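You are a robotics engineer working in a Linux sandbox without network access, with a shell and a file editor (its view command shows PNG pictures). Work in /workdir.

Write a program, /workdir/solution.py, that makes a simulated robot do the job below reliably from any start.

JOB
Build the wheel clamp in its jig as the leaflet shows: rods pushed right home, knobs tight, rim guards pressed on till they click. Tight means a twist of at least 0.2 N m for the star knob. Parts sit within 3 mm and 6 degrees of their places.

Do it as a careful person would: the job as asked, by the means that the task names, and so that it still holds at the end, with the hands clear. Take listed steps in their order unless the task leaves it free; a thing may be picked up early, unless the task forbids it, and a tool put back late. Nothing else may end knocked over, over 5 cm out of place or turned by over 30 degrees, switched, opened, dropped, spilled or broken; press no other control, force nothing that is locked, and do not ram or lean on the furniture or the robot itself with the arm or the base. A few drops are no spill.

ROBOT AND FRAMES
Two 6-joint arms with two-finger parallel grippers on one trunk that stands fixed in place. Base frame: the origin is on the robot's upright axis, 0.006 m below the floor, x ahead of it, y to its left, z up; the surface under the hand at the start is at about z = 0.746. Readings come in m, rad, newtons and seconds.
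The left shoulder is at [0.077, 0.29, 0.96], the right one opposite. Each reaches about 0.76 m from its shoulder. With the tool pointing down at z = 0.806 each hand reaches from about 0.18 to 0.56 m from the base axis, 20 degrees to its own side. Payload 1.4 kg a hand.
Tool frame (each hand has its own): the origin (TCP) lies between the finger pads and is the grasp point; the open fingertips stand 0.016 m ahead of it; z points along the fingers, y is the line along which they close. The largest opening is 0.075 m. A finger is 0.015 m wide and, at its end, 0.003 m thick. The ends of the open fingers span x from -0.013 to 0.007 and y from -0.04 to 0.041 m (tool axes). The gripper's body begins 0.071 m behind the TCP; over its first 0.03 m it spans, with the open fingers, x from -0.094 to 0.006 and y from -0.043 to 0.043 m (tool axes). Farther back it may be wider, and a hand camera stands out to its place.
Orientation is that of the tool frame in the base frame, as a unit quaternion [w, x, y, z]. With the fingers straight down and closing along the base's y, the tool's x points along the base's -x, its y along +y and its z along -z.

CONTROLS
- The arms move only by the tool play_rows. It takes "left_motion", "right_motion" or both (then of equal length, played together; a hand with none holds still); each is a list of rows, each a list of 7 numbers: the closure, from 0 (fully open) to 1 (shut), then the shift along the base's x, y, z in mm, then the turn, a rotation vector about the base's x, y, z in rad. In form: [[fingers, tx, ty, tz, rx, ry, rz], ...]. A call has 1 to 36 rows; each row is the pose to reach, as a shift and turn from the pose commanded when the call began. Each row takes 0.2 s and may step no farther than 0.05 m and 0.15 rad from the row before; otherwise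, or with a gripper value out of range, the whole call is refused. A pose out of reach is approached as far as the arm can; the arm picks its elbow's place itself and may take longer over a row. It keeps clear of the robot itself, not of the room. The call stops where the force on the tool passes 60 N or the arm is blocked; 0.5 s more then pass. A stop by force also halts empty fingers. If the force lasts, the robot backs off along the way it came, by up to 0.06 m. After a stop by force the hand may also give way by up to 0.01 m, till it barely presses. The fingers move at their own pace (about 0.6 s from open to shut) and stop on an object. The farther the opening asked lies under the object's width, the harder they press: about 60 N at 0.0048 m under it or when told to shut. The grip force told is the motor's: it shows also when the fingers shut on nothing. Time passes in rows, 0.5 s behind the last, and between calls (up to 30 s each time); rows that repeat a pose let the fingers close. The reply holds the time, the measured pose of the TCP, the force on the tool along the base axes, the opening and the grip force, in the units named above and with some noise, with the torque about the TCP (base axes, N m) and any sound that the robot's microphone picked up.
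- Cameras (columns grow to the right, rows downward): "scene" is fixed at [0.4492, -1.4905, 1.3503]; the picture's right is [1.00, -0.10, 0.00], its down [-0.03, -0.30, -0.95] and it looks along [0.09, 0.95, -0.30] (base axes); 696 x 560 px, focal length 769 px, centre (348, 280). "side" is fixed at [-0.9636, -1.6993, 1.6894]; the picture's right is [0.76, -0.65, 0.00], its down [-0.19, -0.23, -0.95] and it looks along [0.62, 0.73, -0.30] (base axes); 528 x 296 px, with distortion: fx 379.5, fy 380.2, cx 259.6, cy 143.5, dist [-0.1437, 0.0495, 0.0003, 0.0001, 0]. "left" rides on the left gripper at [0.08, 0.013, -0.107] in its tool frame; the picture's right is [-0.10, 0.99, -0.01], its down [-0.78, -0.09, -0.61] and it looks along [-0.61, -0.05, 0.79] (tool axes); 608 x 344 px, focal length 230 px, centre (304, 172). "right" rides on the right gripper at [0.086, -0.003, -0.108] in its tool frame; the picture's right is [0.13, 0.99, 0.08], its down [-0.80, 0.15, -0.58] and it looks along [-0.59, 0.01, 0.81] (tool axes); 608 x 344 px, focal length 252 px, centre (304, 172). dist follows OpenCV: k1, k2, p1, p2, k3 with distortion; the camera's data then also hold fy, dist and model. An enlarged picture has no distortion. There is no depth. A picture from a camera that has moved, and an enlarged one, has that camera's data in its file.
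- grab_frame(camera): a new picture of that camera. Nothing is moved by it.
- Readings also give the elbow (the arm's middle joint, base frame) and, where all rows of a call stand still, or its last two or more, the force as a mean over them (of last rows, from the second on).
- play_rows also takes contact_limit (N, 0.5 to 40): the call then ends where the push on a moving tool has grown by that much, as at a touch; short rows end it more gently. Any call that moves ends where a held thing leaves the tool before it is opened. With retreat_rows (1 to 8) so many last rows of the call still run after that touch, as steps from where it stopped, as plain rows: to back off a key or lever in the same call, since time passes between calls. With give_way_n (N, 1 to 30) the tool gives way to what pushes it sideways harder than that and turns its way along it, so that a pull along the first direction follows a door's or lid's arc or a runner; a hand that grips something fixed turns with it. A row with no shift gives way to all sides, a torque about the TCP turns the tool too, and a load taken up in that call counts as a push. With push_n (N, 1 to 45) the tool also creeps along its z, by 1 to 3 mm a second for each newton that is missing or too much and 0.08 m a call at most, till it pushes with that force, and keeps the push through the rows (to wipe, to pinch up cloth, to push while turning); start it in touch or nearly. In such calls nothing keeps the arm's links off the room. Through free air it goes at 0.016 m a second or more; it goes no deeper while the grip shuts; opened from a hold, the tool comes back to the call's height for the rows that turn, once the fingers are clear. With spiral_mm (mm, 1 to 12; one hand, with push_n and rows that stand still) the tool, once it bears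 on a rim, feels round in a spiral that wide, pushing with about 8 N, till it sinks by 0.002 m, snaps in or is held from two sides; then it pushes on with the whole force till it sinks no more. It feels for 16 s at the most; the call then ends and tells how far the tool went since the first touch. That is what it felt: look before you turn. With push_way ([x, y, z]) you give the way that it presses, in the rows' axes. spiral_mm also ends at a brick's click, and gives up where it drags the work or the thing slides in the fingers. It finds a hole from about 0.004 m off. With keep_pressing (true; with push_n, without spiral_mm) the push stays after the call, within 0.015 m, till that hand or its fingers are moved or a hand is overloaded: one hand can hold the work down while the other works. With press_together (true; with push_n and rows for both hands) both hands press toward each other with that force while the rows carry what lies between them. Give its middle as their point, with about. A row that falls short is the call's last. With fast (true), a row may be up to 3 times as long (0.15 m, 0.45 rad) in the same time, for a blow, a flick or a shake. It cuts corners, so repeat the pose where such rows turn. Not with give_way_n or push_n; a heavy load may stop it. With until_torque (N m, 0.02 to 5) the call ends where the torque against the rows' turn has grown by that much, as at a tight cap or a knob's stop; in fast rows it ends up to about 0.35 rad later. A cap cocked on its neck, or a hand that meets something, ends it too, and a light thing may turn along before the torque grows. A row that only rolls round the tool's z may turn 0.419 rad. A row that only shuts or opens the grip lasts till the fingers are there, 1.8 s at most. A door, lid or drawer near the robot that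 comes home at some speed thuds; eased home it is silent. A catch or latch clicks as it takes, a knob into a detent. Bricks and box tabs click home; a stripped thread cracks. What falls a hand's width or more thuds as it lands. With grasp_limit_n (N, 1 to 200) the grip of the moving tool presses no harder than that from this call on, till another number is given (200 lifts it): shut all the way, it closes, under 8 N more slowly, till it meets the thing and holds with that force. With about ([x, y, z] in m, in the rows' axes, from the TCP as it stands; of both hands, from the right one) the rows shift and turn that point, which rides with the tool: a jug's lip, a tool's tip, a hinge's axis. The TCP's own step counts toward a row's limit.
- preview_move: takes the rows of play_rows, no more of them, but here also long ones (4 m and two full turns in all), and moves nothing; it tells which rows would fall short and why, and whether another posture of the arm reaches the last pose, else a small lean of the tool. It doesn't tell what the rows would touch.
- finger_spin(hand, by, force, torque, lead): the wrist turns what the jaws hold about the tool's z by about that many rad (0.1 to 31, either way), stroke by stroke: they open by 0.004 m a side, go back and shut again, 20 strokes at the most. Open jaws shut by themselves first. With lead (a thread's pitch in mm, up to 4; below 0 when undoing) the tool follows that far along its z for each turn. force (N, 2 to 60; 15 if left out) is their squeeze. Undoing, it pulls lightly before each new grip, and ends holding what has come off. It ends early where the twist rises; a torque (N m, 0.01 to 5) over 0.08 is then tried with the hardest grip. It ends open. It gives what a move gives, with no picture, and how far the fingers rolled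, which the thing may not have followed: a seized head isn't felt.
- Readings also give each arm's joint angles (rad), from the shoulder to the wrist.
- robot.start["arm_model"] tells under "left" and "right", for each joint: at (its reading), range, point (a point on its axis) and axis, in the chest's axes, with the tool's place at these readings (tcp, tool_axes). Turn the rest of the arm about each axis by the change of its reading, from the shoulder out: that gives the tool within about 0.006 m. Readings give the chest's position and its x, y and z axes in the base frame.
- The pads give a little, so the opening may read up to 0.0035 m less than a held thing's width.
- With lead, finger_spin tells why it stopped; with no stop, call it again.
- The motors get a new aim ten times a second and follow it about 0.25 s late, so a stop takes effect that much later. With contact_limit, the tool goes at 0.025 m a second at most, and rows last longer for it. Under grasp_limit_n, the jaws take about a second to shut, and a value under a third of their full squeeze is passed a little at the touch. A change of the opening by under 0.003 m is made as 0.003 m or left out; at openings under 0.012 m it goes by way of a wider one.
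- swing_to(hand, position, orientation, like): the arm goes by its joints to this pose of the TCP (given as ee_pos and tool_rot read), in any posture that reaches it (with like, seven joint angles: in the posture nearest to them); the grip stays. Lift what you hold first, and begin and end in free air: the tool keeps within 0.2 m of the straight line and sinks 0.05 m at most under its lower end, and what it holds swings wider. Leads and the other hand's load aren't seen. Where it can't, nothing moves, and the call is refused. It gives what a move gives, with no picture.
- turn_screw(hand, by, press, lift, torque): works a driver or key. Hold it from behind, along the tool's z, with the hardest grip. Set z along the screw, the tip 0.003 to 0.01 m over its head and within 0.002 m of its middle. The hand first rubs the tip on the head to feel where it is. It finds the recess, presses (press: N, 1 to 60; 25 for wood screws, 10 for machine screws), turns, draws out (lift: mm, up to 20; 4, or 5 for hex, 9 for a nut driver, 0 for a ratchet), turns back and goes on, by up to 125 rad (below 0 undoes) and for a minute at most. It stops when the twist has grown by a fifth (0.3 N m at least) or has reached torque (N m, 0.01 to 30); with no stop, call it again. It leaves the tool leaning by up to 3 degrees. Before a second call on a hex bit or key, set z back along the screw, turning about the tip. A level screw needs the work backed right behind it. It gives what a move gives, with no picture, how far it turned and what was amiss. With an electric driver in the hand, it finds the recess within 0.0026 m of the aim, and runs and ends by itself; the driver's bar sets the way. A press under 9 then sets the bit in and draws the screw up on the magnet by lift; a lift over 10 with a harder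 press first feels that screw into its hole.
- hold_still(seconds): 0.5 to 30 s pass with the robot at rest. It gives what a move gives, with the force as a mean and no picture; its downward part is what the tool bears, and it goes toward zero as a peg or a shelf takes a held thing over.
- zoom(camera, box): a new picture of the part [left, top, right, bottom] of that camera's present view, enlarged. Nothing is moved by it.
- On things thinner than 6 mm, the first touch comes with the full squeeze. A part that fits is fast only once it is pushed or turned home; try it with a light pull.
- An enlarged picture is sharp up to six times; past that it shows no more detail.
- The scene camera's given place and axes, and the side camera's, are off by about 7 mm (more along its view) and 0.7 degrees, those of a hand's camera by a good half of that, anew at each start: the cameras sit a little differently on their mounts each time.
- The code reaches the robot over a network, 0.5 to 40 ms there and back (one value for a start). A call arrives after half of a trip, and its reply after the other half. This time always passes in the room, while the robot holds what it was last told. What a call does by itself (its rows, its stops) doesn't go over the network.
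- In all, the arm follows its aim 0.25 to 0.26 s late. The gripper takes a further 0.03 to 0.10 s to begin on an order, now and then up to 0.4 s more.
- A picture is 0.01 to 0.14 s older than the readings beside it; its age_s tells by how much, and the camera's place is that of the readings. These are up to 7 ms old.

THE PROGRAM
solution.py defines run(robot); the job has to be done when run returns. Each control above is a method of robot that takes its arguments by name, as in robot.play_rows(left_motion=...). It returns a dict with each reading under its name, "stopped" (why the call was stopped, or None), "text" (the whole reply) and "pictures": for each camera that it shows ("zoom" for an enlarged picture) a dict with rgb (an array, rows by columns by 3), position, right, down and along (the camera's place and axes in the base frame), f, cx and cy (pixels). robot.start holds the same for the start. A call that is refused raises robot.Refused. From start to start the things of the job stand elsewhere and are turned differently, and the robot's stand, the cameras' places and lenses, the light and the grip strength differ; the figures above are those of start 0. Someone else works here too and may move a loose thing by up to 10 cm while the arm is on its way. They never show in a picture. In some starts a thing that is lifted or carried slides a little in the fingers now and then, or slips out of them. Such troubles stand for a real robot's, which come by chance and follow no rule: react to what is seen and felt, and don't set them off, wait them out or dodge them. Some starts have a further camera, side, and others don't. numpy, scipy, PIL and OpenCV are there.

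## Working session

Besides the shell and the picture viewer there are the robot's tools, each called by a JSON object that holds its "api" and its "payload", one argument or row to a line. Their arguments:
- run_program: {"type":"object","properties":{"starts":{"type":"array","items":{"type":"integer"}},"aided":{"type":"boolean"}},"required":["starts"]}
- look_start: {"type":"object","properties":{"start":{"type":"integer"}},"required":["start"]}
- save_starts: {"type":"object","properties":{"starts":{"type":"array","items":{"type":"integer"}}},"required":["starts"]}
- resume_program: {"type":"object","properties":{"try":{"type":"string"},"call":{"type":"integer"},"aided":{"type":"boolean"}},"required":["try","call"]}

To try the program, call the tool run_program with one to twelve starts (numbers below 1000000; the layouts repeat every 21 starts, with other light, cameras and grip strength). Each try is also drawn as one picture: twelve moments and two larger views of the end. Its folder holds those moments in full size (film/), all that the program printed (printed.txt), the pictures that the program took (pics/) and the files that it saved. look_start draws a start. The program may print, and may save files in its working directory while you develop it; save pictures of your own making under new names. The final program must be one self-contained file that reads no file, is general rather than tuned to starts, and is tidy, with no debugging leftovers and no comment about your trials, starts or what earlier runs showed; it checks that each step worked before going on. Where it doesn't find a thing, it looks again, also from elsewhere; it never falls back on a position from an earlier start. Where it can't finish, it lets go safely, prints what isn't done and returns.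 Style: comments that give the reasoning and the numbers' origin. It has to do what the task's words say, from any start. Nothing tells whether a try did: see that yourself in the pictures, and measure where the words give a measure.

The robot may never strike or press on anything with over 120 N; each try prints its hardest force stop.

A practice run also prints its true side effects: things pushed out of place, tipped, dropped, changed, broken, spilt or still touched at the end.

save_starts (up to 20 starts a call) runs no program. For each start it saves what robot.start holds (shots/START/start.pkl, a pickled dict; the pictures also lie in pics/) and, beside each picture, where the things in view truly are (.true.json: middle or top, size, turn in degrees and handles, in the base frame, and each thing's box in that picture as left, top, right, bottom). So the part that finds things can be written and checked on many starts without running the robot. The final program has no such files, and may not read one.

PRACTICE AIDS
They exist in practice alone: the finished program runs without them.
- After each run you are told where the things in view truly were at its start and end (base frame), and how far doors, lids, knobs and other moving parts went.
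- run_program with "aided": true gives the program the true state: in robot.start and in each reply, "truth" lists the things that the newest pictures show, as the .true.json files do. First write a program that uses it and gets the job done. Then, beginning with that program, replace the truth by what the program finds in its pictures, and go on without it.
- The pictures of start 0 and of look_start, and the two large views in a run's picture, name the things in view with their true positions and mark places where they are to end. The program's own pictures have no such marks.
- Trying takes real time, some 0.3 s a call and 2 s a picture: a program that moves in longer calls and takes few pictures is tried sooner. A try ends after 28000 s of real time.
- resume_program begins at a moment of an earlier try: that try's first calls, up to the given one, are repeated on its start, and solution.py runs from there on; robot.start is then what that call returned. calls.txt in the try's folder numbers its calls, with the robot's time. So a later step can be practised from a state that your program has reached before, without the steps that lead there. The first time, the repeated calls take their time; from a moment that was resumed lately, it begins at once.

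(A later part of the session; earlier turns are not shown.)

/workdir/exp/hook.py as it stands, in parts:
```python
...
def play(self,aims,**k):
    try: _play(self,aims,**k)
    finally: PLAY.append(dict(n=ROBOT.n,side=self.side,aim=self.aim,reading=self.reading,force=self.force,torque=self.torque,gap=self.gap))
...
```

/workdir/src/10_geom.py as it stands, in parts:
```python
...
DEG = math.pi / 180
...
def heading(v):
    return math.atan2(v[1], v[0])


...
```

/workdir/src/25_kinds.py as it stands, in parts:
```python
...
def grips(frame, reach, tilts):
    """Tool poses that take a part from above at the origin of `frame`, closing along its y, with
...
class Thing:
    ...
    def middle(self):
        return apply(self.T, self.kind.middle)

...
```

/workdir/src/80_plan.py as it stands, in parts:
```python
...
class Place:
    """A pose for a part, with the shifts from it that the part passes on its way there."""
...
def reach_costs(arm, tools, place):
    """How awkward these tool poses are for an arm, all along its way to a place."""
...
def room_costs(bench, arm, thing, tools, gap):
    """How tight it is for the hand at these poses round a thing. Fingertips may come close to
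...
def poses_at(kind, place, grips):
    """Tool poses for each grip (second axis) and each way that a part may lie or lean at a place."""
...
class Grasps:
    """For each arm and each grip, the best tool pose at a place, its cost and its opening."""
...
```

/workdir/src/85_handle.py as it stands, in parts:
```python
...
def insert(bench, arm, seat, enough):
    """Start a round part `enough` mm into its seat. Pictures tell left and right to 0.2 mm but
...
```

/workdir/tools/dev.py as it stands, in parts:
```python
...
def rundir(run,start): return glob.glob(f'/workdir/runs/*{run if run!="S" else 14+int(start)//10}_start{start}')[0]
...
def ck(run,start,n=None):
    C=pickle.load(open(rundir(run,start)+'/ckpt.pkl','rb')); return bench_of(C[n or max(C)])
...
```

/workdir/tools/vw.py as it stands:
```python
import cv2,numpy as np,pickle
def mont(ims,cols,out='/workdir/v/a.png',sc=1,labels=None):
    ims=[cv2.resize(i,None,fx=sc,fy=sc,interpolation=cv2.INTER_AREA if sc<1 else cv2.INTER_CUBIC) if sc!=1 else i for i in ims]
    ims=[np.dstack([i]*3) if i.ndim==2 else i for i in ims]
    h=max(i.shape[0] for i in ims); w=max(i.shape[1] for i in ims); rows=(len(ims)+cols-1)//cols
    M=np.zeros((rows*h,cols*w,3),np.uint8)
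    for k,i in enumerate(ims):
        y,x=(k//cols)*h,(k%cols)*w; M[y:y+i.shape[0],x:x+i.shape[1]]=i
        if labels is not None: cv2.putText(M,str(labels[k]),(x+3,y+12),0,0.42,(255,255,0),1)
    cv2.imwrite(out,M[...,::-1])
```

View /workdir/v/a.png

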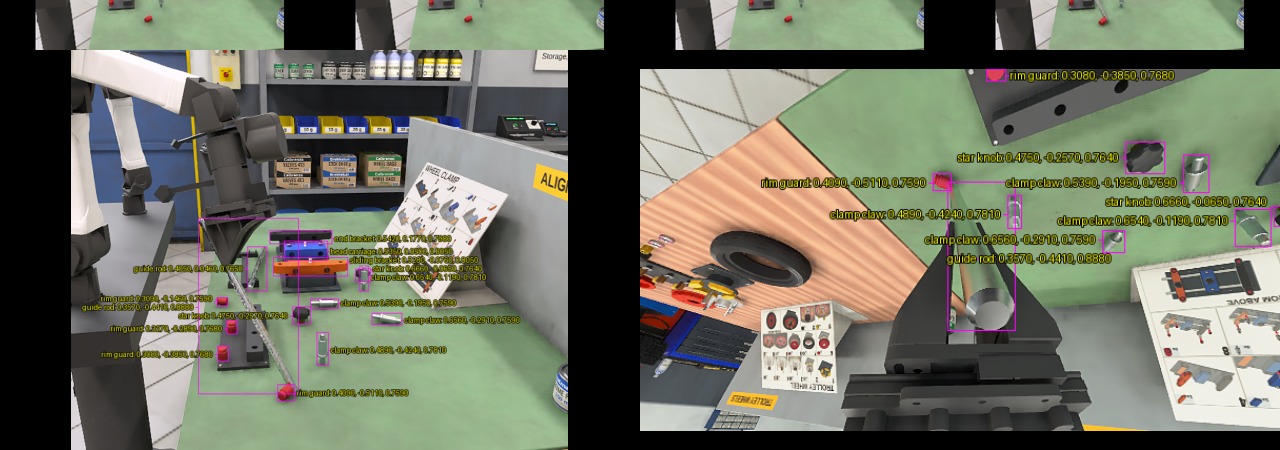

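```bash
cd /workdir && cat > tools/tr <<'E'
#!/usr/bin/env python3
# tr RUN START a b name : truth of things with that name in the pictures of calls a..b
import pickle,glob,sys
a=sys.argv; last=None
for l in pickle.load(open(glob.glob(f'/workdir/runs/*{a[1]}_start{a[2]}/log.pkl')[0],'rb')):
    if int(a[3])<=l['n']<=int(a[4]):
        o=[([round(1000*x) for x in t['centre']],t['yaw'],t['tilt']) for t in l['truth'] or [] if a[5] in t['name']]
        if o!=last and o: print(l['n'],l['side'][0],o)
        last=o or last
E
chmod +x tools/tr; tools/tr 028 3 255 280 rod; tools/show 028 3 263,267,271,275 2 0.8; python3 - <<'E'
import sys; sys.path.insert(0,'tools')
from dev import *
for p in pickle.load(open(rundir('028',3)+'/play.pkl','rb')):
    if 264<=p['n']<=272: print(p['n'],p['gap'],p['force'],p['torque'],p['reading'][:3,3])
b=ck('028',3,268); print(b.arms[0].hold, b.arms[0].tool)
E
```

```text
256 r [([310, 101, 756], 176.0, 90), ([402, 46, 765], -96.0, 87)]
267 r [([308, 100, 779], -151.0, 82), ([402, 46, 765], -96.0, 87)]
271 r [([506, -249, 794], -66.0, 79), ([405, 46, 765], -99.0, 87)]
275 r [([558, -262, 808], -98.0, 74), ([405, 46, 765], -99.0, 87)]
279 r [([593, -267, 818], -95.0, 67), ([405, 46, 765], -99.0, 87)]
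264 27.2 [-1.  -2.3  3. ] [ 0.02  0.05 -0.03] [295.4  33.3 766.9]
265 13.0 [1.7 3.  6.9] [-0.02  0.06 -0.06] [294.4  33.1 766.9]
266 13.0 [ 2.2  3.4 -5. ] [-0.05  0.   -0.04] [294.9  33.  801.8]
268 16.7 [-9.9 -1.  -2.7] [0.07 0.3  1.33] [ 521.3 -320.3  803.7]
269 16.7 [-8.4 -0.9 -2.7] [0.05 0.3  1.27] [ 522.1 -320.5  803.7]
270 16.7 [-6.2 -1.6 -4.1] [-0.02  0.21  1.1 ] [ 527.  -326.   821.5]
272 16.7 [-2.2  0.  -2.7] [-0.02  0.33  1.19] [ 528.4 -327.8  821.2]
[[ -0.    -0.     1.   -25.09]
 [  0.     1.    -0.     0.  ]
 [ -1.    -0.    -0.    11.92]
 [  0.     0.     0.     1.  ]] [[   0.04   -1.      0.03  523.01]
 [  -1.     -0.04    0.   -319.92]
 [   0.     -0.03   -1.    805.43]
 [   0.      0.      0.      1.  ]]
```

View /workdir/v/a.png

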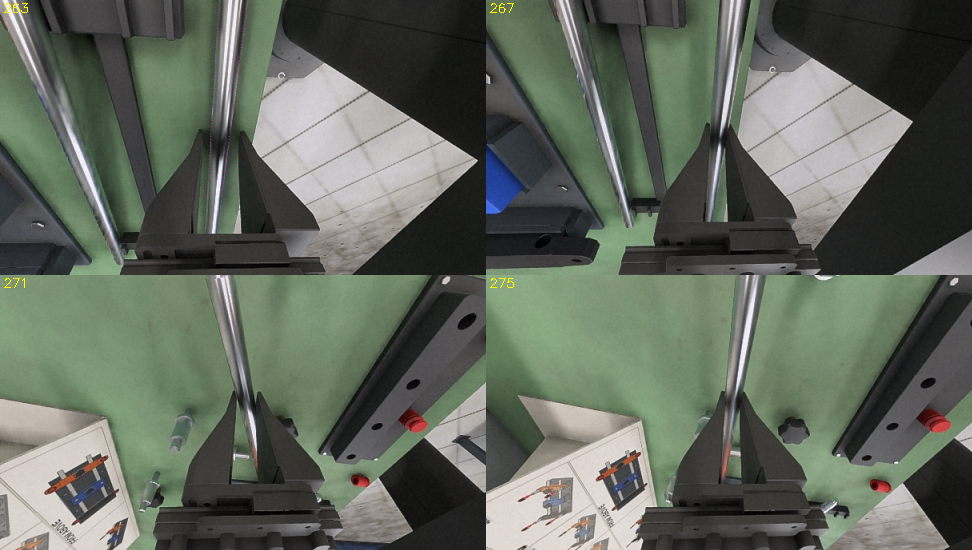

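```bash
cd /workdir && tools/tr 028 3 0 255 rod | head -8; cat src/65_search.py src/68_locate.py src/70_survey.py
```

```text
3 r [([316, 50, 756], 176.0, 90), ([402, 46, 765], -96.0, 87)]


# ---------------------------------------------------------------------------------------------
# Finding things. Wide pictures from several places are pooled in a grid of cells over the bench;
# colour there says where to try a shape, and its edges decide whether it is there.
# ---------------------------------------------------------------------------------------------

CELL = 3.0
LAYERS = np.arange(2.0, 120, 6)  # heights over the table
RED, WARM, BLUE, DARK, SHINY, PALE, MAT = range(7)
COLOURS = {'sliding bracket': WARM, 'rim guard': RED, 'head carriage': BLUE, 'end bracket': DARK,
           'star knob': DARK, 'holder': DARK, 'rack': DARK, 'guide rod': SHINY, 'clamp claw': SHINY,
           'leaflet': PALE}


def tints(view):
    """Brightness, greenness and warmth, as logarithms: a colour cast only adds to them."""
    r, g, b = cv2.split(np.log(cv2.GaussianBlur(view.rgb, (0, 0), 0.8).astype(np.float32) + 8))
    return np.dstack([g, g - (r + b) / 2, r - b])


def colour_masks(bench, views):
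    """For each view of one camera, which pixels are of which colour. The green mat, which covers
    most of the ground round the jig, and the grey things on it set the scale."""
    ground = apply(bench.jig.T, list(itertools.product(range(-200, 201, 20), range(-600, 501, 20), [0])))
    samples = np.vstack([tints(view)[tuple(view.project(ground[view.sees(ground)]).astype(int).T[::-1])]
                         for view in views])
    grey, green = np.percentile(samples[:, 1], (5, 40))
    mat = np.median(samples[samples[:, 1] >= green], 0)
    for view in views:
        light, greenness, warmth = cv2.split(tints(view) - mat)
        red, warm, blue = warmth / 2 - greenness > 0.9, warmth > 0.7, warmth < -0.6
        plain = ~warm & ~blue
        neutral = plain & ((greenness < -0.5 * max(mat[1] - grey, 0.14)) | (light < -0.8))
        # Polished steel mirrors the mat; it shows only by standing out from what is round it.
        smooth = cv2.GaussianBlur(view.rgb, (0, 0), 0.8)
        around = cv2.medianBlur(smooth, 21)
        shiny = cv2.absdiff(smooth, around).max(2) > 4 + 0.07 * around[..., 1]
        shiny = plain & (cv2.morphologyEx(shiny.astype(np.uint8), cv2.MORPH_CLOSE, np.ones((5, 5))) > 0)
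        masks = np.dstack([red, warm, blue, neutral & (light < 0), shiny, neutral & (light >= 0),
                           (np.abs(warmth) < 0.3) & ~neutral, np.ones_like(warm)]).astype(np.uint8)
        hand = np.zeros(warm.shape, np.uint8)
        for hull in view.blockers:
            cv2.fillConvexPoly(hand, cv2.convexHull(view.project(apply(view.T, hull.points)).astype(np.int32)), 1)
        masks[cv2.dilate(hand, np.ones((9, 9))) > 0] = 0
        yield view, masks


def footprints(kind, rest):
    """Points in a thing that lies as `rest`, points just round it, and the headings worth trying."""
    thing = Thing(kind, rest)
    low, high = thing.corners.min(0) - 12, thing.corners.max(0) + 12
    low[2], high[2] = 1, min(high[2], 75)
    points = np.random.default_rng(0).uniform(low, high, (6000, 3))
    depth = thing.distance(points, 20)
    # A third of them are taken at the far ends, which alone tell where a long thing begins.
    body, halo = (np.vstack([some[:36], some[np.argsort(-np.hypot(*some[:, :2].T))[:36:2]]])
                  for some in (points[depth < -1.5], points[(depth > 6) & (depth < 12)]))
    step = min(5 / np.hypot(*body[:, :2].T).max(), 20 * DEG)
    return body, halo, np.arange(0, kind.period(rest), step)


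def clash(thing, other):
    """Whether a supposed thing lies in a known one, or is likely just the fringe of it."""
    fringe = other.name == 'leaflet' or other.loose and other.name in POCKET_Y or thing.name == other.name == 'guide rod'
    inner = [hull.centre + share * (corner - hull.centre) for hull in thing.shape.hulls
             for corner in hull.points[::len(hull.points) // 8] for share in (0.2, 0.6)]
    depth = other.distance(apply(thing.T, inner), 15)
    return (depth < 0).mean() > 0.2 or fringe and (depth < 14).mean() > 0.5


class Search:
    def __init__(self, bench, views):
        self.bench, self.views = bench, views
        self.origin = np.array([100.0, -800.0])
        grid = np.stack(np.meshgrid(np.arange(310), np.arange(534), [0], indexing='ij'), -1)[:, :, 0]
        self.cells = grid * CELL + [*self.origin, bench.table]
        sums = np.zeros((len(LAYERS), *grid.shape[:2], MAT + 2), np.float32)
        for arm in {view.arm for view in views}:
            for view, masks in colour_masks(bench, [view for view in views if view.arm is arm]):
                nearness = (200 / np.linalg.norm(self.cells - view.eye, axis=2, keepdims=True)) ** 2
                nearness = nearness.astype(np.float32)
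                lens = np.array([[view.f, 0, view.centre[0]], [0, view.f, view.centre[1]], [0, 0, 1]])
                ahead = ((self.cells - view.eye) @ view.T[:3, 2] > 100)[..., None]
                for layer, z in zip(sums, LAYERS):
                    plane = np.array([[0, CELL, 0, 0], [CELL, 0, 0, 0], [*self.origin, bench.table + z, 1]]).T
                    layer += nearness * ahead * cv2.warpPerspective(
                        masks, lens @ inv(view.T)[:3] @ plane, grid.shape[1::-1],
                        flags=cv2.INTER_NEAREST | cv2.WARP_INVERSE_MAP)
        self.shares = sums[..., :-1] / (sums[..., -1:] + 0.05)

    def mat_border(self):
        mat = cv2.erode((self.shares[0, ..., MAT] > 0.7).astype(np.uint8), np.ones((5, 5)))
        _, labels, stats, _ = cv2.connectedComponentsWithStats(mat)
        largest = labels == 1 + np.argmax(stats[1:, cv2.CC_STAT_AREA])
        return ConvexHull(self.cells[largest, :2]).equations

    def index(self, points):
        return np.round((points[..., :2] - self.origin) / CELL).astype(np.int32)

    def supports(self):
        """The height over the table of whatever a loose thing could lie on, for each cell."""
        heights = np.zeros(self.cells.shape[:2], np.float32)
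        hulls = [hull.moved(thing.T) for thing in self.bench.things if not thing.loose
                 for hull in thing.shape.hulls]
        for hull in sorted(hulls, key=lambda hull: hull.points[:, 2].max()):
            cv2.fillConvexPoly(heights, cv2.convexHull(self.index(hull.points)[:, ::-1].copy()),
                               hull.points[:, 2].max() - self.bench.table)
        return heights

    def guesses(self, kind, rest, allowed, count):
        """The poses in which a thing that lies as `rest` is best filled with its colour."""
        shares, supports = self.shares[..., COLOURS[kind.name]].reshape(len(LAYERS), -1), self.supports()
        body, halo, headings = footprints(kind, rest)
        lowest = np.minimum((supports.ravel() + np.median(body[:, 2])) // 6, len(LAYERS) - 3).astype(int)
        possible = allowed.ravel() & (np.take_along_axis(shares, lowest + [[0], [2]], 0).max(0) > 0.4)
        starts = np.flatnonzero(possible)[::3 if len(headings) > 40 else 1]
        best = np.zeros((3, supports.size), np.float32)
        for turn in headings:
            points = apply(spin(2, turn), np.vstack([body, halo]))
            steps = np.round(points[:, :2] / CELL).astype(int) @ [supports.shape[1], 1]
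            cells = starts[possible.take(starts[:, None] + steps[:len(body):5], mode='wrap').mean(1) > 0.75]
            under = (cells[:, None] + steps) % supports.size
            lift = supports.ravel()[under[:, :len(body)]].max(1)
            layers = np.minimum((points[:, 2] + lift[:, None] + 1) // 6, len(LAYERS) - 1).astype(int)
            filled = shares[layers, under]
            score = filled[:, :len(body)].mean(1) - 0.6 * filled[:, len(body):].mean(1) - lift / 300
            better = score > best[0, cells]
            best[:, cells[better]] = score[better], np.full(better.sum(), turn), lift[better]
        scores, found = best[0].reshape(supports.shape), []
        while len(found) < count and scores.max() > 0.1:
            k = int(scores.argmax())
            i, j = divmod(k, scores.shape[1])
            found.append((scores[i, j], at(*self.cells[i, j] + best[2, k] * EZ) @ spin(2, best[1, k]) @ rest))
            cv2.circle(scores, (j, i), 3, 0, -1)
        return found

    def fit(self, kind, T):
        middle = apply(T, kind.middle)
        others = self.bench.hulls(near=middle)
        marks = apply(T, kind.shape.corners[::len(kind.shape.corners) // 8])
        views = sorted(self.views, key=lambda v: -v.sees(marks).mean() * v.f / norm(v.eye - middle))[:4]
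        return refine(kind.shape, T, views, spread((8, 8, 2), np.array([2, 2, 15]) * DEG), others, most=200)

    def find(self, kind, rests, near=None):
        """Poses where a thing of this kind may be that is not yet known, the likeliest first."""
        # The mat's found border lies some 6 mm inside the true one.
        allowed = self.bench.on_mat(self.cells) > np.abs(kind.shape.bounds).max() / 8 - 12
        if near is not None:
            allowed &= np.linalg.norm(self.cells[..., :2] - near[:2], axis=2) < 170
        guesses = sorted((guess for rest in rests for guess in self.guesses(kind, rest, allowed, 120)),
                         key=lambda guess: -guess[0])
        offered, fits = [], []
        for batch, least in ((guesses[:16], 1.0), (guesses[16:150], 0.7)):
            for filled, T in batch:
                fit = self.fit(kind, T)
                fits.append((1.5 * fit.score + 0.75 * filled, Thing(kind, fit.T)))
            for merit, thing in sorted(fits, key=lambda fit: -fit[0]):
                if merit > least and not any(clash(thing, other) for other in self.bench.things + offered):
                    offered.append(thing)
                    thing.merit = merit  #D
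                    yield thing


def grounded(bench, kind, T, eye):
    """A fitted pose, set level and moved along the line of sight onto the mat, a plate or the
    rack, if it is that near to lying there."""
    k = np.argmin(np.abs(kind.rests[:, 2, 2] - T[2, 2]))
    up = kind.rests[k, 2, :3]
    if abs(up[2]) < 0.9:
        twins = spin(2, [heading(T[2]) - heading(up)]) if kind.round else kind.twins
        T = max(T @ twins, key=lambda twin: twin[2, :3] @ up)
    if angle(T[2, :3], up) > 5 * DEG:
        return T
    middle = apply(T, kind.middle)
    levels = bench.table + np.array([0, PLATE_TOP - 0.2, 12.7]) * bench.scale
    rises = levels + apply(kind.rests[k], kind.middle)[2] - middle[2]
    rise, sight = rises[np.abs(rises).argmin()], unit(eye - middle)
    if abs(rise) > 4:
        return T
    sideways = sight[:2] / sight[2] if sight[2] > 0.6 else (0, 0)
    return shifted(turned(T, arc(T[:3, :3] @ up, EZ), middle), rise * np.r_[sideways, 1])


def right_way_round(bench, T, view):
    """The end bracket's outline is the same both ways round. On one long side it has steel caps,
    which are far brighter than the black face, and on the other bores, which are darker."""
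    def brightness(points):
        points = [(side * x, HALF_WIDTH['end bracket'], BORE_Z + z) for x, z, _ in points for side in (-1, 1)]
        pixels = view.project(apply(T, np.array(points) * bench.scale))
        x, y = np.clip(np.round(pixels), 0, view.size - 1).astype(int).T
        return view.rgb[y, x].mean() + 8

    if (view.eye - T[:3, 3]) @ T[:3, 1] < 0:
        T = T @ spin(2, math.pi)
    capped = brightness(circle(3) + BORE_X * EX) > 1.25 * brightness(circle(3) + 12 * EX)
    return T if capped else T @ spin(2, math.pi)


def locate(bench, thing, views, reach, fresh=False):
    """Fit a thing that lies within `reach` mm of where it is believed to be. With `fresh`, its
    height is not known well, and a small one may also lie on another face."""
    kind, middle, view = thing.kind, thing.middle, views[0]
    others = bench.hulls(thing, middle)
    prior = spread((10, 10, 6 if fresh else 1.5), np.array([1, 1, 15]) * DEG)
    poses, fits = [thing.T], [Fit(thing.T)]
    if kind.name == 'guide rod':
        poses, fits = [], [fit_rod(kind.shape, thing.T, views, prior, reach, others)]
    elif fresh and np.ptp(kind.shape.bounds, axis=0).max() < 75:
        floor = thing.corners[:, 2].min()
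        for rest in kind.rests:
            rest = at(*-apply(rest, kind.middle)[:2]) @ rest
            poses += list(at(*middle[:2], floor) @ spin(2, np.arange(0, kind.period(rest), 12 * DEG)) @ rest)
    starts = [found for T in poses for found in slide(kind.shape, T, view, reach, 2, others, 2)]
    for _, T in sorted(starts, key=rating)[-5:]:
        sight = apply(T, kind.middle) - view.eye
        if len(poses) == 1:
            T = shifted(T, sight * (middle[2] - view.eye[2] - sight[2]) / min(sight[2], -norm(sight) / 2))
        rough = refine(kind.shape, T, views, prior, others, 2)
        fits.append(refine(kind.shape, rough.T, views, prior, others, 2, T))
    fit = max(fits, key=lambda fit: fit.score)
    fit.raw = fit.T  #D
    fit.T = grounded(bench, kind, fit.T, view.eye)
    return fit


# Survey postures: distance of the tool from the arm's base, its lean, and the arm's turns
# outwards (degrees). Together they show each spot within reach in two pictures or more.
SURVEY = ((200, -8, (35, 0, -35)), (300, -5, (-55, -20, 15, 50)), (420, 5, (28, 3, -22, -47)),
          (490, 12, (-25, 10)))
# What is on the bench. Large things come first, so that bits of them are not taken for small ones.
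STOCK = {'leaflet': 1, 'holder': 1, 'sliding bracket': 1, 'head carriage': 1, 'rack': 1,
         'guide rod': 2, 'end bracket': 1, 'rim guard': 4, 'clamp claw': 4, 'star knob': 2}


def survey(bench, offset=0):
    views = []
    for arm in bench.arms:
        bench.park(bench.other(arm))
        for reach, lean, headings in SURVEY:
            for turn in np.sign(arm.base[1, 3]) * np.add(headings, offset) * DEG:
                tools = np.array([arm.base @ spin(2, turn) @ at(r) @ facing(0, (lean + more) * DEG)
                                  for r in range(reach, reach - 200, -25) for more in (0, 8)])
                tools[:, 2, 3] = bench.table + 170
                good = (arm.joints(tools)[1] > 0.05) & (bench.clearance(tools, bench.balls(arm), bench.things) > 20)
                if good.any():
                    bench.travel(arm, tools[good][0])
                    views.append(arm.look())
    return views


def likeness(sights, used):
    """A cost for lines of sight that are within 40 degrees of those used before."""
    return sum(6 * np.maximum(0.7 - np.linalg.norm(sights - sight, axis=1), 0) for sight in used)


def look_round(bench, points, count):
    """Pictures of a patch of the bench, from sides as unlike as can be."""
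    views, middle = [], points.mean(0)
    for _ in range(count):
        used = [unit(view.eye - middle) for view in views]
        arm = bench.face(None, middle[None] + 40 * EZ, lambda sights: likeness(sights, used) - 2 * sights[:, 2])
        views.append(arm.look(points, 30))
    return views


def inspect(bench, thing):
    """Look at a supposed part from close by and measure its pose. False if it is not there."""
    def close_up(points, margin, dislike):
        return bench.face(thing, points[::len(points) // 12], dislike).look(points, margin)

    if thing.name == 'guide rod':
        # It is too long for one picture. Its ends, seen from either side, also give its height.
        across = np.cross(thing.T[:3, 2], EZ)
        views = [close_up(thing.corners[side * thing.shape.corners[:, 2] > 0], 50,
                          lambda sights: -3 * sights @ (EZ + side * across)) for side in (-1, 1)]
    else:
        # The end bracket's way round shows on its long sides.
        liked = 4 * thing.T[:3, 1] if thing.name == 'end bracket' else EZ
        views = [close_up(thing.corners, 18, lambda sights: -np.abs(sights @ liked))]
    fit = locate(bench, thing, views, 18, fresh=True)
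    thing.T = right_way_round(bench, fit.T, views[0]) if thing.name == 'end bracket' else fit.T
    for view in views: view.log['fits'].append((thing.name, thing.T))  #D
    P('  inspect', thing.name, '%.2f' % fit.score, fit.count, thing.middle.round(), 'dz %.1f' % (fit.raw[2, 3] - fit.T[2, 3]), terr(thing))  #D
    return fit.score > FOUND and not any(clash(thing, other) for other in bench.but(thing))


def register(bench, candidates, tries):
    """Add the first of some candidates to the bench that proves to be there."""
    for thing in itertools.islice(candidates, tries):
        with contextlib.suppress(Trouble):
            if not thing.loose or inspect(bench, thing):
                bench.things.append(thing)
                return True
    return False


def seek(bench, kind, near=None):
    """Find one more part of a kind, however it lies: round the place `near`, then all over."""
    bench.unseen = UNSEEN
    for attempt in range(near is None, 3):
        if attempt == 0:
            views = look_round(bench, circle(150) + [*near[:2], bench.table], 3)
        else:
            # A black part on a black plate shows only in enlarged pictures.
            views, near = survey(bench, 8 * (-1) ** attempt), None
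            for plate in bench.things:
                if plate.name in ('jig', 'holder', 'rack'):
                    views += look_round(bench, plate.corners, 2)
        if register(bench, Search(bench, views).find(kind, kind.rests, near), 4):
            bench.unseen = 0
            return
    raise Trouble(f'a {kind.name} was not found')


def restock(bench):
    for name, count in STOCK.items():
        while bench.kinds[name].part and sum(thing.name == name for thing in bench.things) < count:
            seek(bench, bench.kinds[name])
    bench.unseen = 0


def take_stock(bench):
    search = Search(bench, survey(bench))
    bench.border = search.mat_border()
    bench.things = [thing for thing in bench.things if thing.name not in STOCK]
    for name, count in STOCK.items():
        # Claws and knobs are laid out upright as a rule; fallen ones are sought if some are missing.
        kind = bench.kinds[name]
        candidates = search.find(kind, kind.rests if name == 'rim guard' else kind.rests[:1])
        for _ in range(count):
            register(bench, candidates, 2)
    restock(bench)
```

```bash
cd /workdir && cat > /tmp/t.py <<'E'
import sys; sys.path.insert(0,'tools')
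from dev import *
b=ck('028',16,387)
for t in b.things: print(t.name,t.middle.round(),round(heading(t.T[:3,0])/DEG))
th=[t for t in b.things if t.name=='end bracket'][0]; seat=b.seats[0]; print(seat.T[:3,3])
g=Grasps(b,th,seat); print(g.costs.min(1)); s=Grasps(b,th,Place(th.T)); print(s.costs.min(1))
for arm in b.arms:
    tools,_=poses_at(th.kind,seat,th.kind.grips.poses); r=reach_costs(arm,tools,seat)[0]; print(arm.side,r[r<np.inf]); print(room_costs(b,arm,th,tools[0][r<np.inf],50))
E
python3 /tmp/t.py; tools/tr 028 16 500 640 "end b" | head -20; tools/pr 028 16 4000 | sed -n '/^\[514/,/^\[527/p' | cut -c1-160
```

```text
jig [514. -56. 745.] -4
stand [  0.   0. 766.] 0
leaflet [ 784. -101.  850.] 1
holder [ 323. -413.  743.] -4
sliding bracket [568. 176. 748.] 168
head carriage [398. 268. 748.] 106
rack [345. -49. 736.] 176
guide rod [400. -34. 733.] 82
guide rod [296.  31. 740.] 84
end bracket [407. 461. 748.] -180
rim guard [ 317. -345.  750.] 1
rim guard [ 316. -392.  748.] -74
rim guard [ 284. -287.  735.] -135
rim guard [ 274. -585.  743.] 175
clamp claw [ 352. -265.  764.] 1
clamp claw [ 485. -415.  757.] 7
clamp claw [ 537. -499.  757.] 2
clamp claw [ 325. -218.  764.] -4
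star knob [ 469. -456.  740.] 40
star knob [ 757. -385.  740.] -13
[522.32  66.4  758.09]
[1.65 0.26]
[inf  0.]
right [3.31 1.65 2.32 3.24 4.52 6.32 2.32 3.24 4.52 6.32]
[0.   0.   0.   0.   0.   0.86 0.   0.   0.   0.23]
left [0.26 0.27 0.49 0.77 1.15 1.65 2.32 3.24 4.52 6.32 2.32 3.24 4.52 6.32]
[0. 0. 0. 0. 0. 0. 0. 0. 0. 0. 0. 0. 0. 0.]
500 l [([414, 456, 745], 90.0, 0)]
506 l [([413, 455, 782], 90.0, 1)]
508 l [([413, 455, 764], 90.0, 1)]
514 l [([413, 456, 745], 90.0, 0)]
527 l [([411, 455, 745], 90.0, 0)]
547 l [([409, 454, 780], 90.0, 1)]
549 l [([413, 455, 760], 90.0, 1)]
557 l [([415, 455, 745], 90.0, 0)]
568 l [([412, 455, 781], 90.0, 1)]
570 l [([412, 455, 763], 90.0, 0)]
576 l [([415, 456, 745], 90.0, 0)]
589 l [([412, 456, 745], 90.0, 0)]
614 l [([408, 454, 783], 90.0, 1)]
616 l [([411, 455, 758], 90.0, 3)]
622 l [([413, 456, 745], 90.0, 0)]
635 l [([411, 453, 745], 102.0, 0)]
[514 601s]   put 0.53 [-3.16  1.49  7.54] [-0.  0.  1.] [-3.   4.  -4.2]
[514 601s] move end bracket [407. 461. 748.] left 0.2 20 ROUGH
[516 602s]   locate 0.51 284 [-0.94  0.26  0.   -0.    0.    0.07] dz -2.9
[519 605s]   locate 0.54 293 [ 5.97 -1.1  -7.54 -0.    0.   -0.  ] dz 3.7
[521 606s]   locate 0.53 285 [-2.52 -1.38  0.    0.    0.   -0.22] dz 3.2
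   #524 play_rows ['stopped in row 7 (left hand): the held thing left the tool; the commanded pose is now the measured one']
[524 610s] TROUBLE the left arm did not get there (stopped in row 7 (left hand): the held thing left the tool; the commanded pose is now the measured one)
[524 610s] CKPT trouble
Trying again: the left arm did not get there (stopped in row 7 (left hand): the held thing left the tool; the commanded pose is now the measured one)
[527 612s] TROUBLE a end bracket is not between the fingers
```

```bash
cd /workdir && tools/tr 028 6 0 700 rod | awk '{print}' | cut -c1-150 | awk 'NR<3 || ($1>405)' | head -24; tools/pr 028 6 4000 | grep -E "inspect guide|^\[4[1-4][0-9] " | cut -c1-150 | head -40; for r in "027 0" "028 1" "028 3" "028 6"; do tools/pr $r 4000 | grep -E "move|locate" | awk '/move/{printf "\n%s %s: ",$4,$5} /locate/{printf "%s ",$NF}' | tr '\n' ';'; echo; done
```

```text
3 r [([387, 71, 747], -179.0, 90), ([514, 73, 747], 180.0, 90)]
350 r [([384, 68, 778], -124.0, 89), ([514, 73, 747], 180.0, 90)]
409 r [([650, 89, 787], 1.0, 90), ([514, 73, 747], 180.0, 90)]
424 l [([650, 89, 787], 1.0, 90), ([511, 76, 770], 119.0, 91)]
427 l [([650, 89, 787], 1.0, 90), ([419, 457, 762], -139.0, 95)]
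434 l [([650, 89, 787], 1.0, 90), ([419, 459, 747], 0.0, 90)]
448 l [([650, 89, 787], 1.0, 90), ([490, 521, 747], -10.0, 90)]
[107 186s]   inspect guide rod 0.58 2 [518.  73. 738.] dz 0.0 [ 4.5  0.1 -8.8]
[113 200s]   inspect guide rod 0.50 2 [387.  67. 742.] dz 0.5 [-0.1 -3.7 -4.5]
[412 605s]   locate 0.47 0 [-2.69  0.    0.   -0.   -0.   -0.9 ] dz 0.0
[415 608s]   locate 0.44 0 [-0.28 -0.    0.   -0.    0.   -0.  ] dz 0.0
[419 611s]   locate 0.38 0 [-0.48 -0.    0.    0.   -0.    0.  ] dz 0.0
[429 627s]     lower above 7.0 behind 0.4 [-0.1  0.1 -1.1] [-0.71  0.56]
[430 628s]     lower above 3.1 behind 2.0 [-2.6 -0.6  3.1] [0.09 0.66]
[431 629s]     lower above 2.6 behind 4.7 [-1.2  0.4 10.4] [-0.11  0.06]
[434 632s]   put 0.20 [0. 0. 0.] [-0. -1.  0.] [ 1.   1.  -4.5]
[434 632s] TROUBLE a guide rod did not stay where it was put
[434 632s] CKPT trouble
[446 653s]   inspect guide rod 0.54 2 [419. 449. 742.] dz 0.8 [-0.2 -9.8 -4.5]
[446 653s] move guide rod [419. 449. 742.] left 9.9 30 30 to [ 510. -130.  742.]
[448 658s]   locate 0.00 0 [ 0.  0.  0. -0.  0.  0.] dz 0.0
[448 658s] TROUBLE a guide rod is gone from its place
[448 658s] CKPT trouble
[528 783s]   inspect guide rod 0.31 1 [492. 518. 742.] dz -3.1 [ 2.1 -2.6 -4.5]
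[532 793s]   inspect guide rod 0.03 0 [829. 108. 750.] dz -3.0 [179.2  18.8 -36.9]
[537 808s]   inspect guide rod 0.00 0 [823.  33. 755.] dz -1.9 [172.8 -55.5 -31.6]
[608 920s]   inspect guide rod 0.32 1 [495. 518. 738.] dz 0.0 [ 4.5 -2.6 -8.7]
[612 928s]   inspect guide rod 0.00 1 [822.   2. 739.] dz 0.0 [172.1 -87.  -48.5]
[617 943s]   inspect guide rod 0.00 0 [813. -27. 742.] dz 1.2 [ 162.8 -116.   -44.5]
[688 1054s]   inspect guide rod 0.34 2 [480. 516. 755.] dz -2.6 [-10.4  -5.2   8.4]
[703 1084s]   inspect guide rod 0.30 1 [489. 519. 742.] dz 2.5 [-1.3 -1.8 -4.5]
[775 1194s]   inspect guide rod 0.09 1 [492. 519. 742.] dz -2.2 [ 2.2 -2.2 -4.5]
[780 1209s]   inspect guide rod 0.36 1 [832.  84. 742.] dz -0.2 [182.   -4.9 -44.5]
[786 1229s]   inspect guide rod 0.00 0 [811.  77. 750.] dz 1.7 [160.6 -12.  -36.9]
[857 1341s]   inspect guide rod 0.26 1 [492. 520. 742.] dz -1.2 [ 1.6 -1.2 -4.5]
[861 1348s]   inspect guide rod 0.00 0 [836.   9. 733.] dz 0.0 [186.1 -79.8 -53.5]
[933 1461s]   inspect guide rod 0.32 1 [493. 518. 742.] dz -3.7 [ 2.5 -2.5 -4.5]
[938 1477s]   inspect guide rod 0.00 0 [820.  86. 750.] dz 1.3 [169.6  -3.2 -36.9]
[944 1499s]   inspect guide rod 0.00 0 [837.  96. 742.] dz 0.4 [187.4   6.9 -44.5]
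[1015 1611s]   inspect guide rod 0.33 1 [493. 518. 742.] dz -3.5 [ 2.6 -3.2 -4.5]
[1020 1629s]   inspect guide rod 0.00 0 [827. -21. 742.] dz -0.7 [ 176.7 -109.8  -44.5]
[1025 1642s]   inspect guide rod 0.00 0 [831.  89. 747.] dz 0.0 [181.4   0.4 -39.8]
[1030 1656s]   inspect guide rod 0.00 0 [817.  13. 742.] dz 0.8 [166.5 -76.3 -44.5]
;star knob: -0.5 -0.3 -0.2 ;clamp claw: 1.5 1.5 2.1 ;clamp claw: 3.4 3.4 3.3 ;clamp claw: 0.8 1.1 1.3 ;clamp claw: 0.1 -0.2 0.3 ;clamp claw: 0.9 0.6 1.4 ;rim guard: 1.9 3.2 2.1 
;end bracket: 0.4 0.5 0.9 ;end bracket: 2.3 ;end bracket: 2.3 2.9 1.4 ;end bracket: 2.0 2.1 2.1 ;head carriage: 1.7 1.7 2.7 ;sliding bracket: 1.7 -3.7 -3.8 ;guide rod: 0.0 0.0 0.0 
;end bracket: 0.8 0.8 1.1 ;end bracket: 1.7 1.7 1.9 ;head carriage: 0.8 1.3 1.2 ;sliding bracket: 0.2 0.3 1.9 ;guide rod: 0.0 ;guide rod: 0.0 0.0 -0.0 
;end bracket: 1.2 1.4 0.2 ;head carriage: 1.0 1.3 1.5 ;sliding bracket: 1.1 1.8 2.2 ;sliding bracket: 1.4 3.1 1.9 ;guide rod: -0.0 -0.0 0.0 ;guide rod: 0.0 0.0 0.0 ;guide rod: 0.0 ;guide rod: 0.0 
```

```bash
cd /workdir && tools/show 028 6 412,434,525-528,685-688 2 0.9
```

```text
(no output)
```

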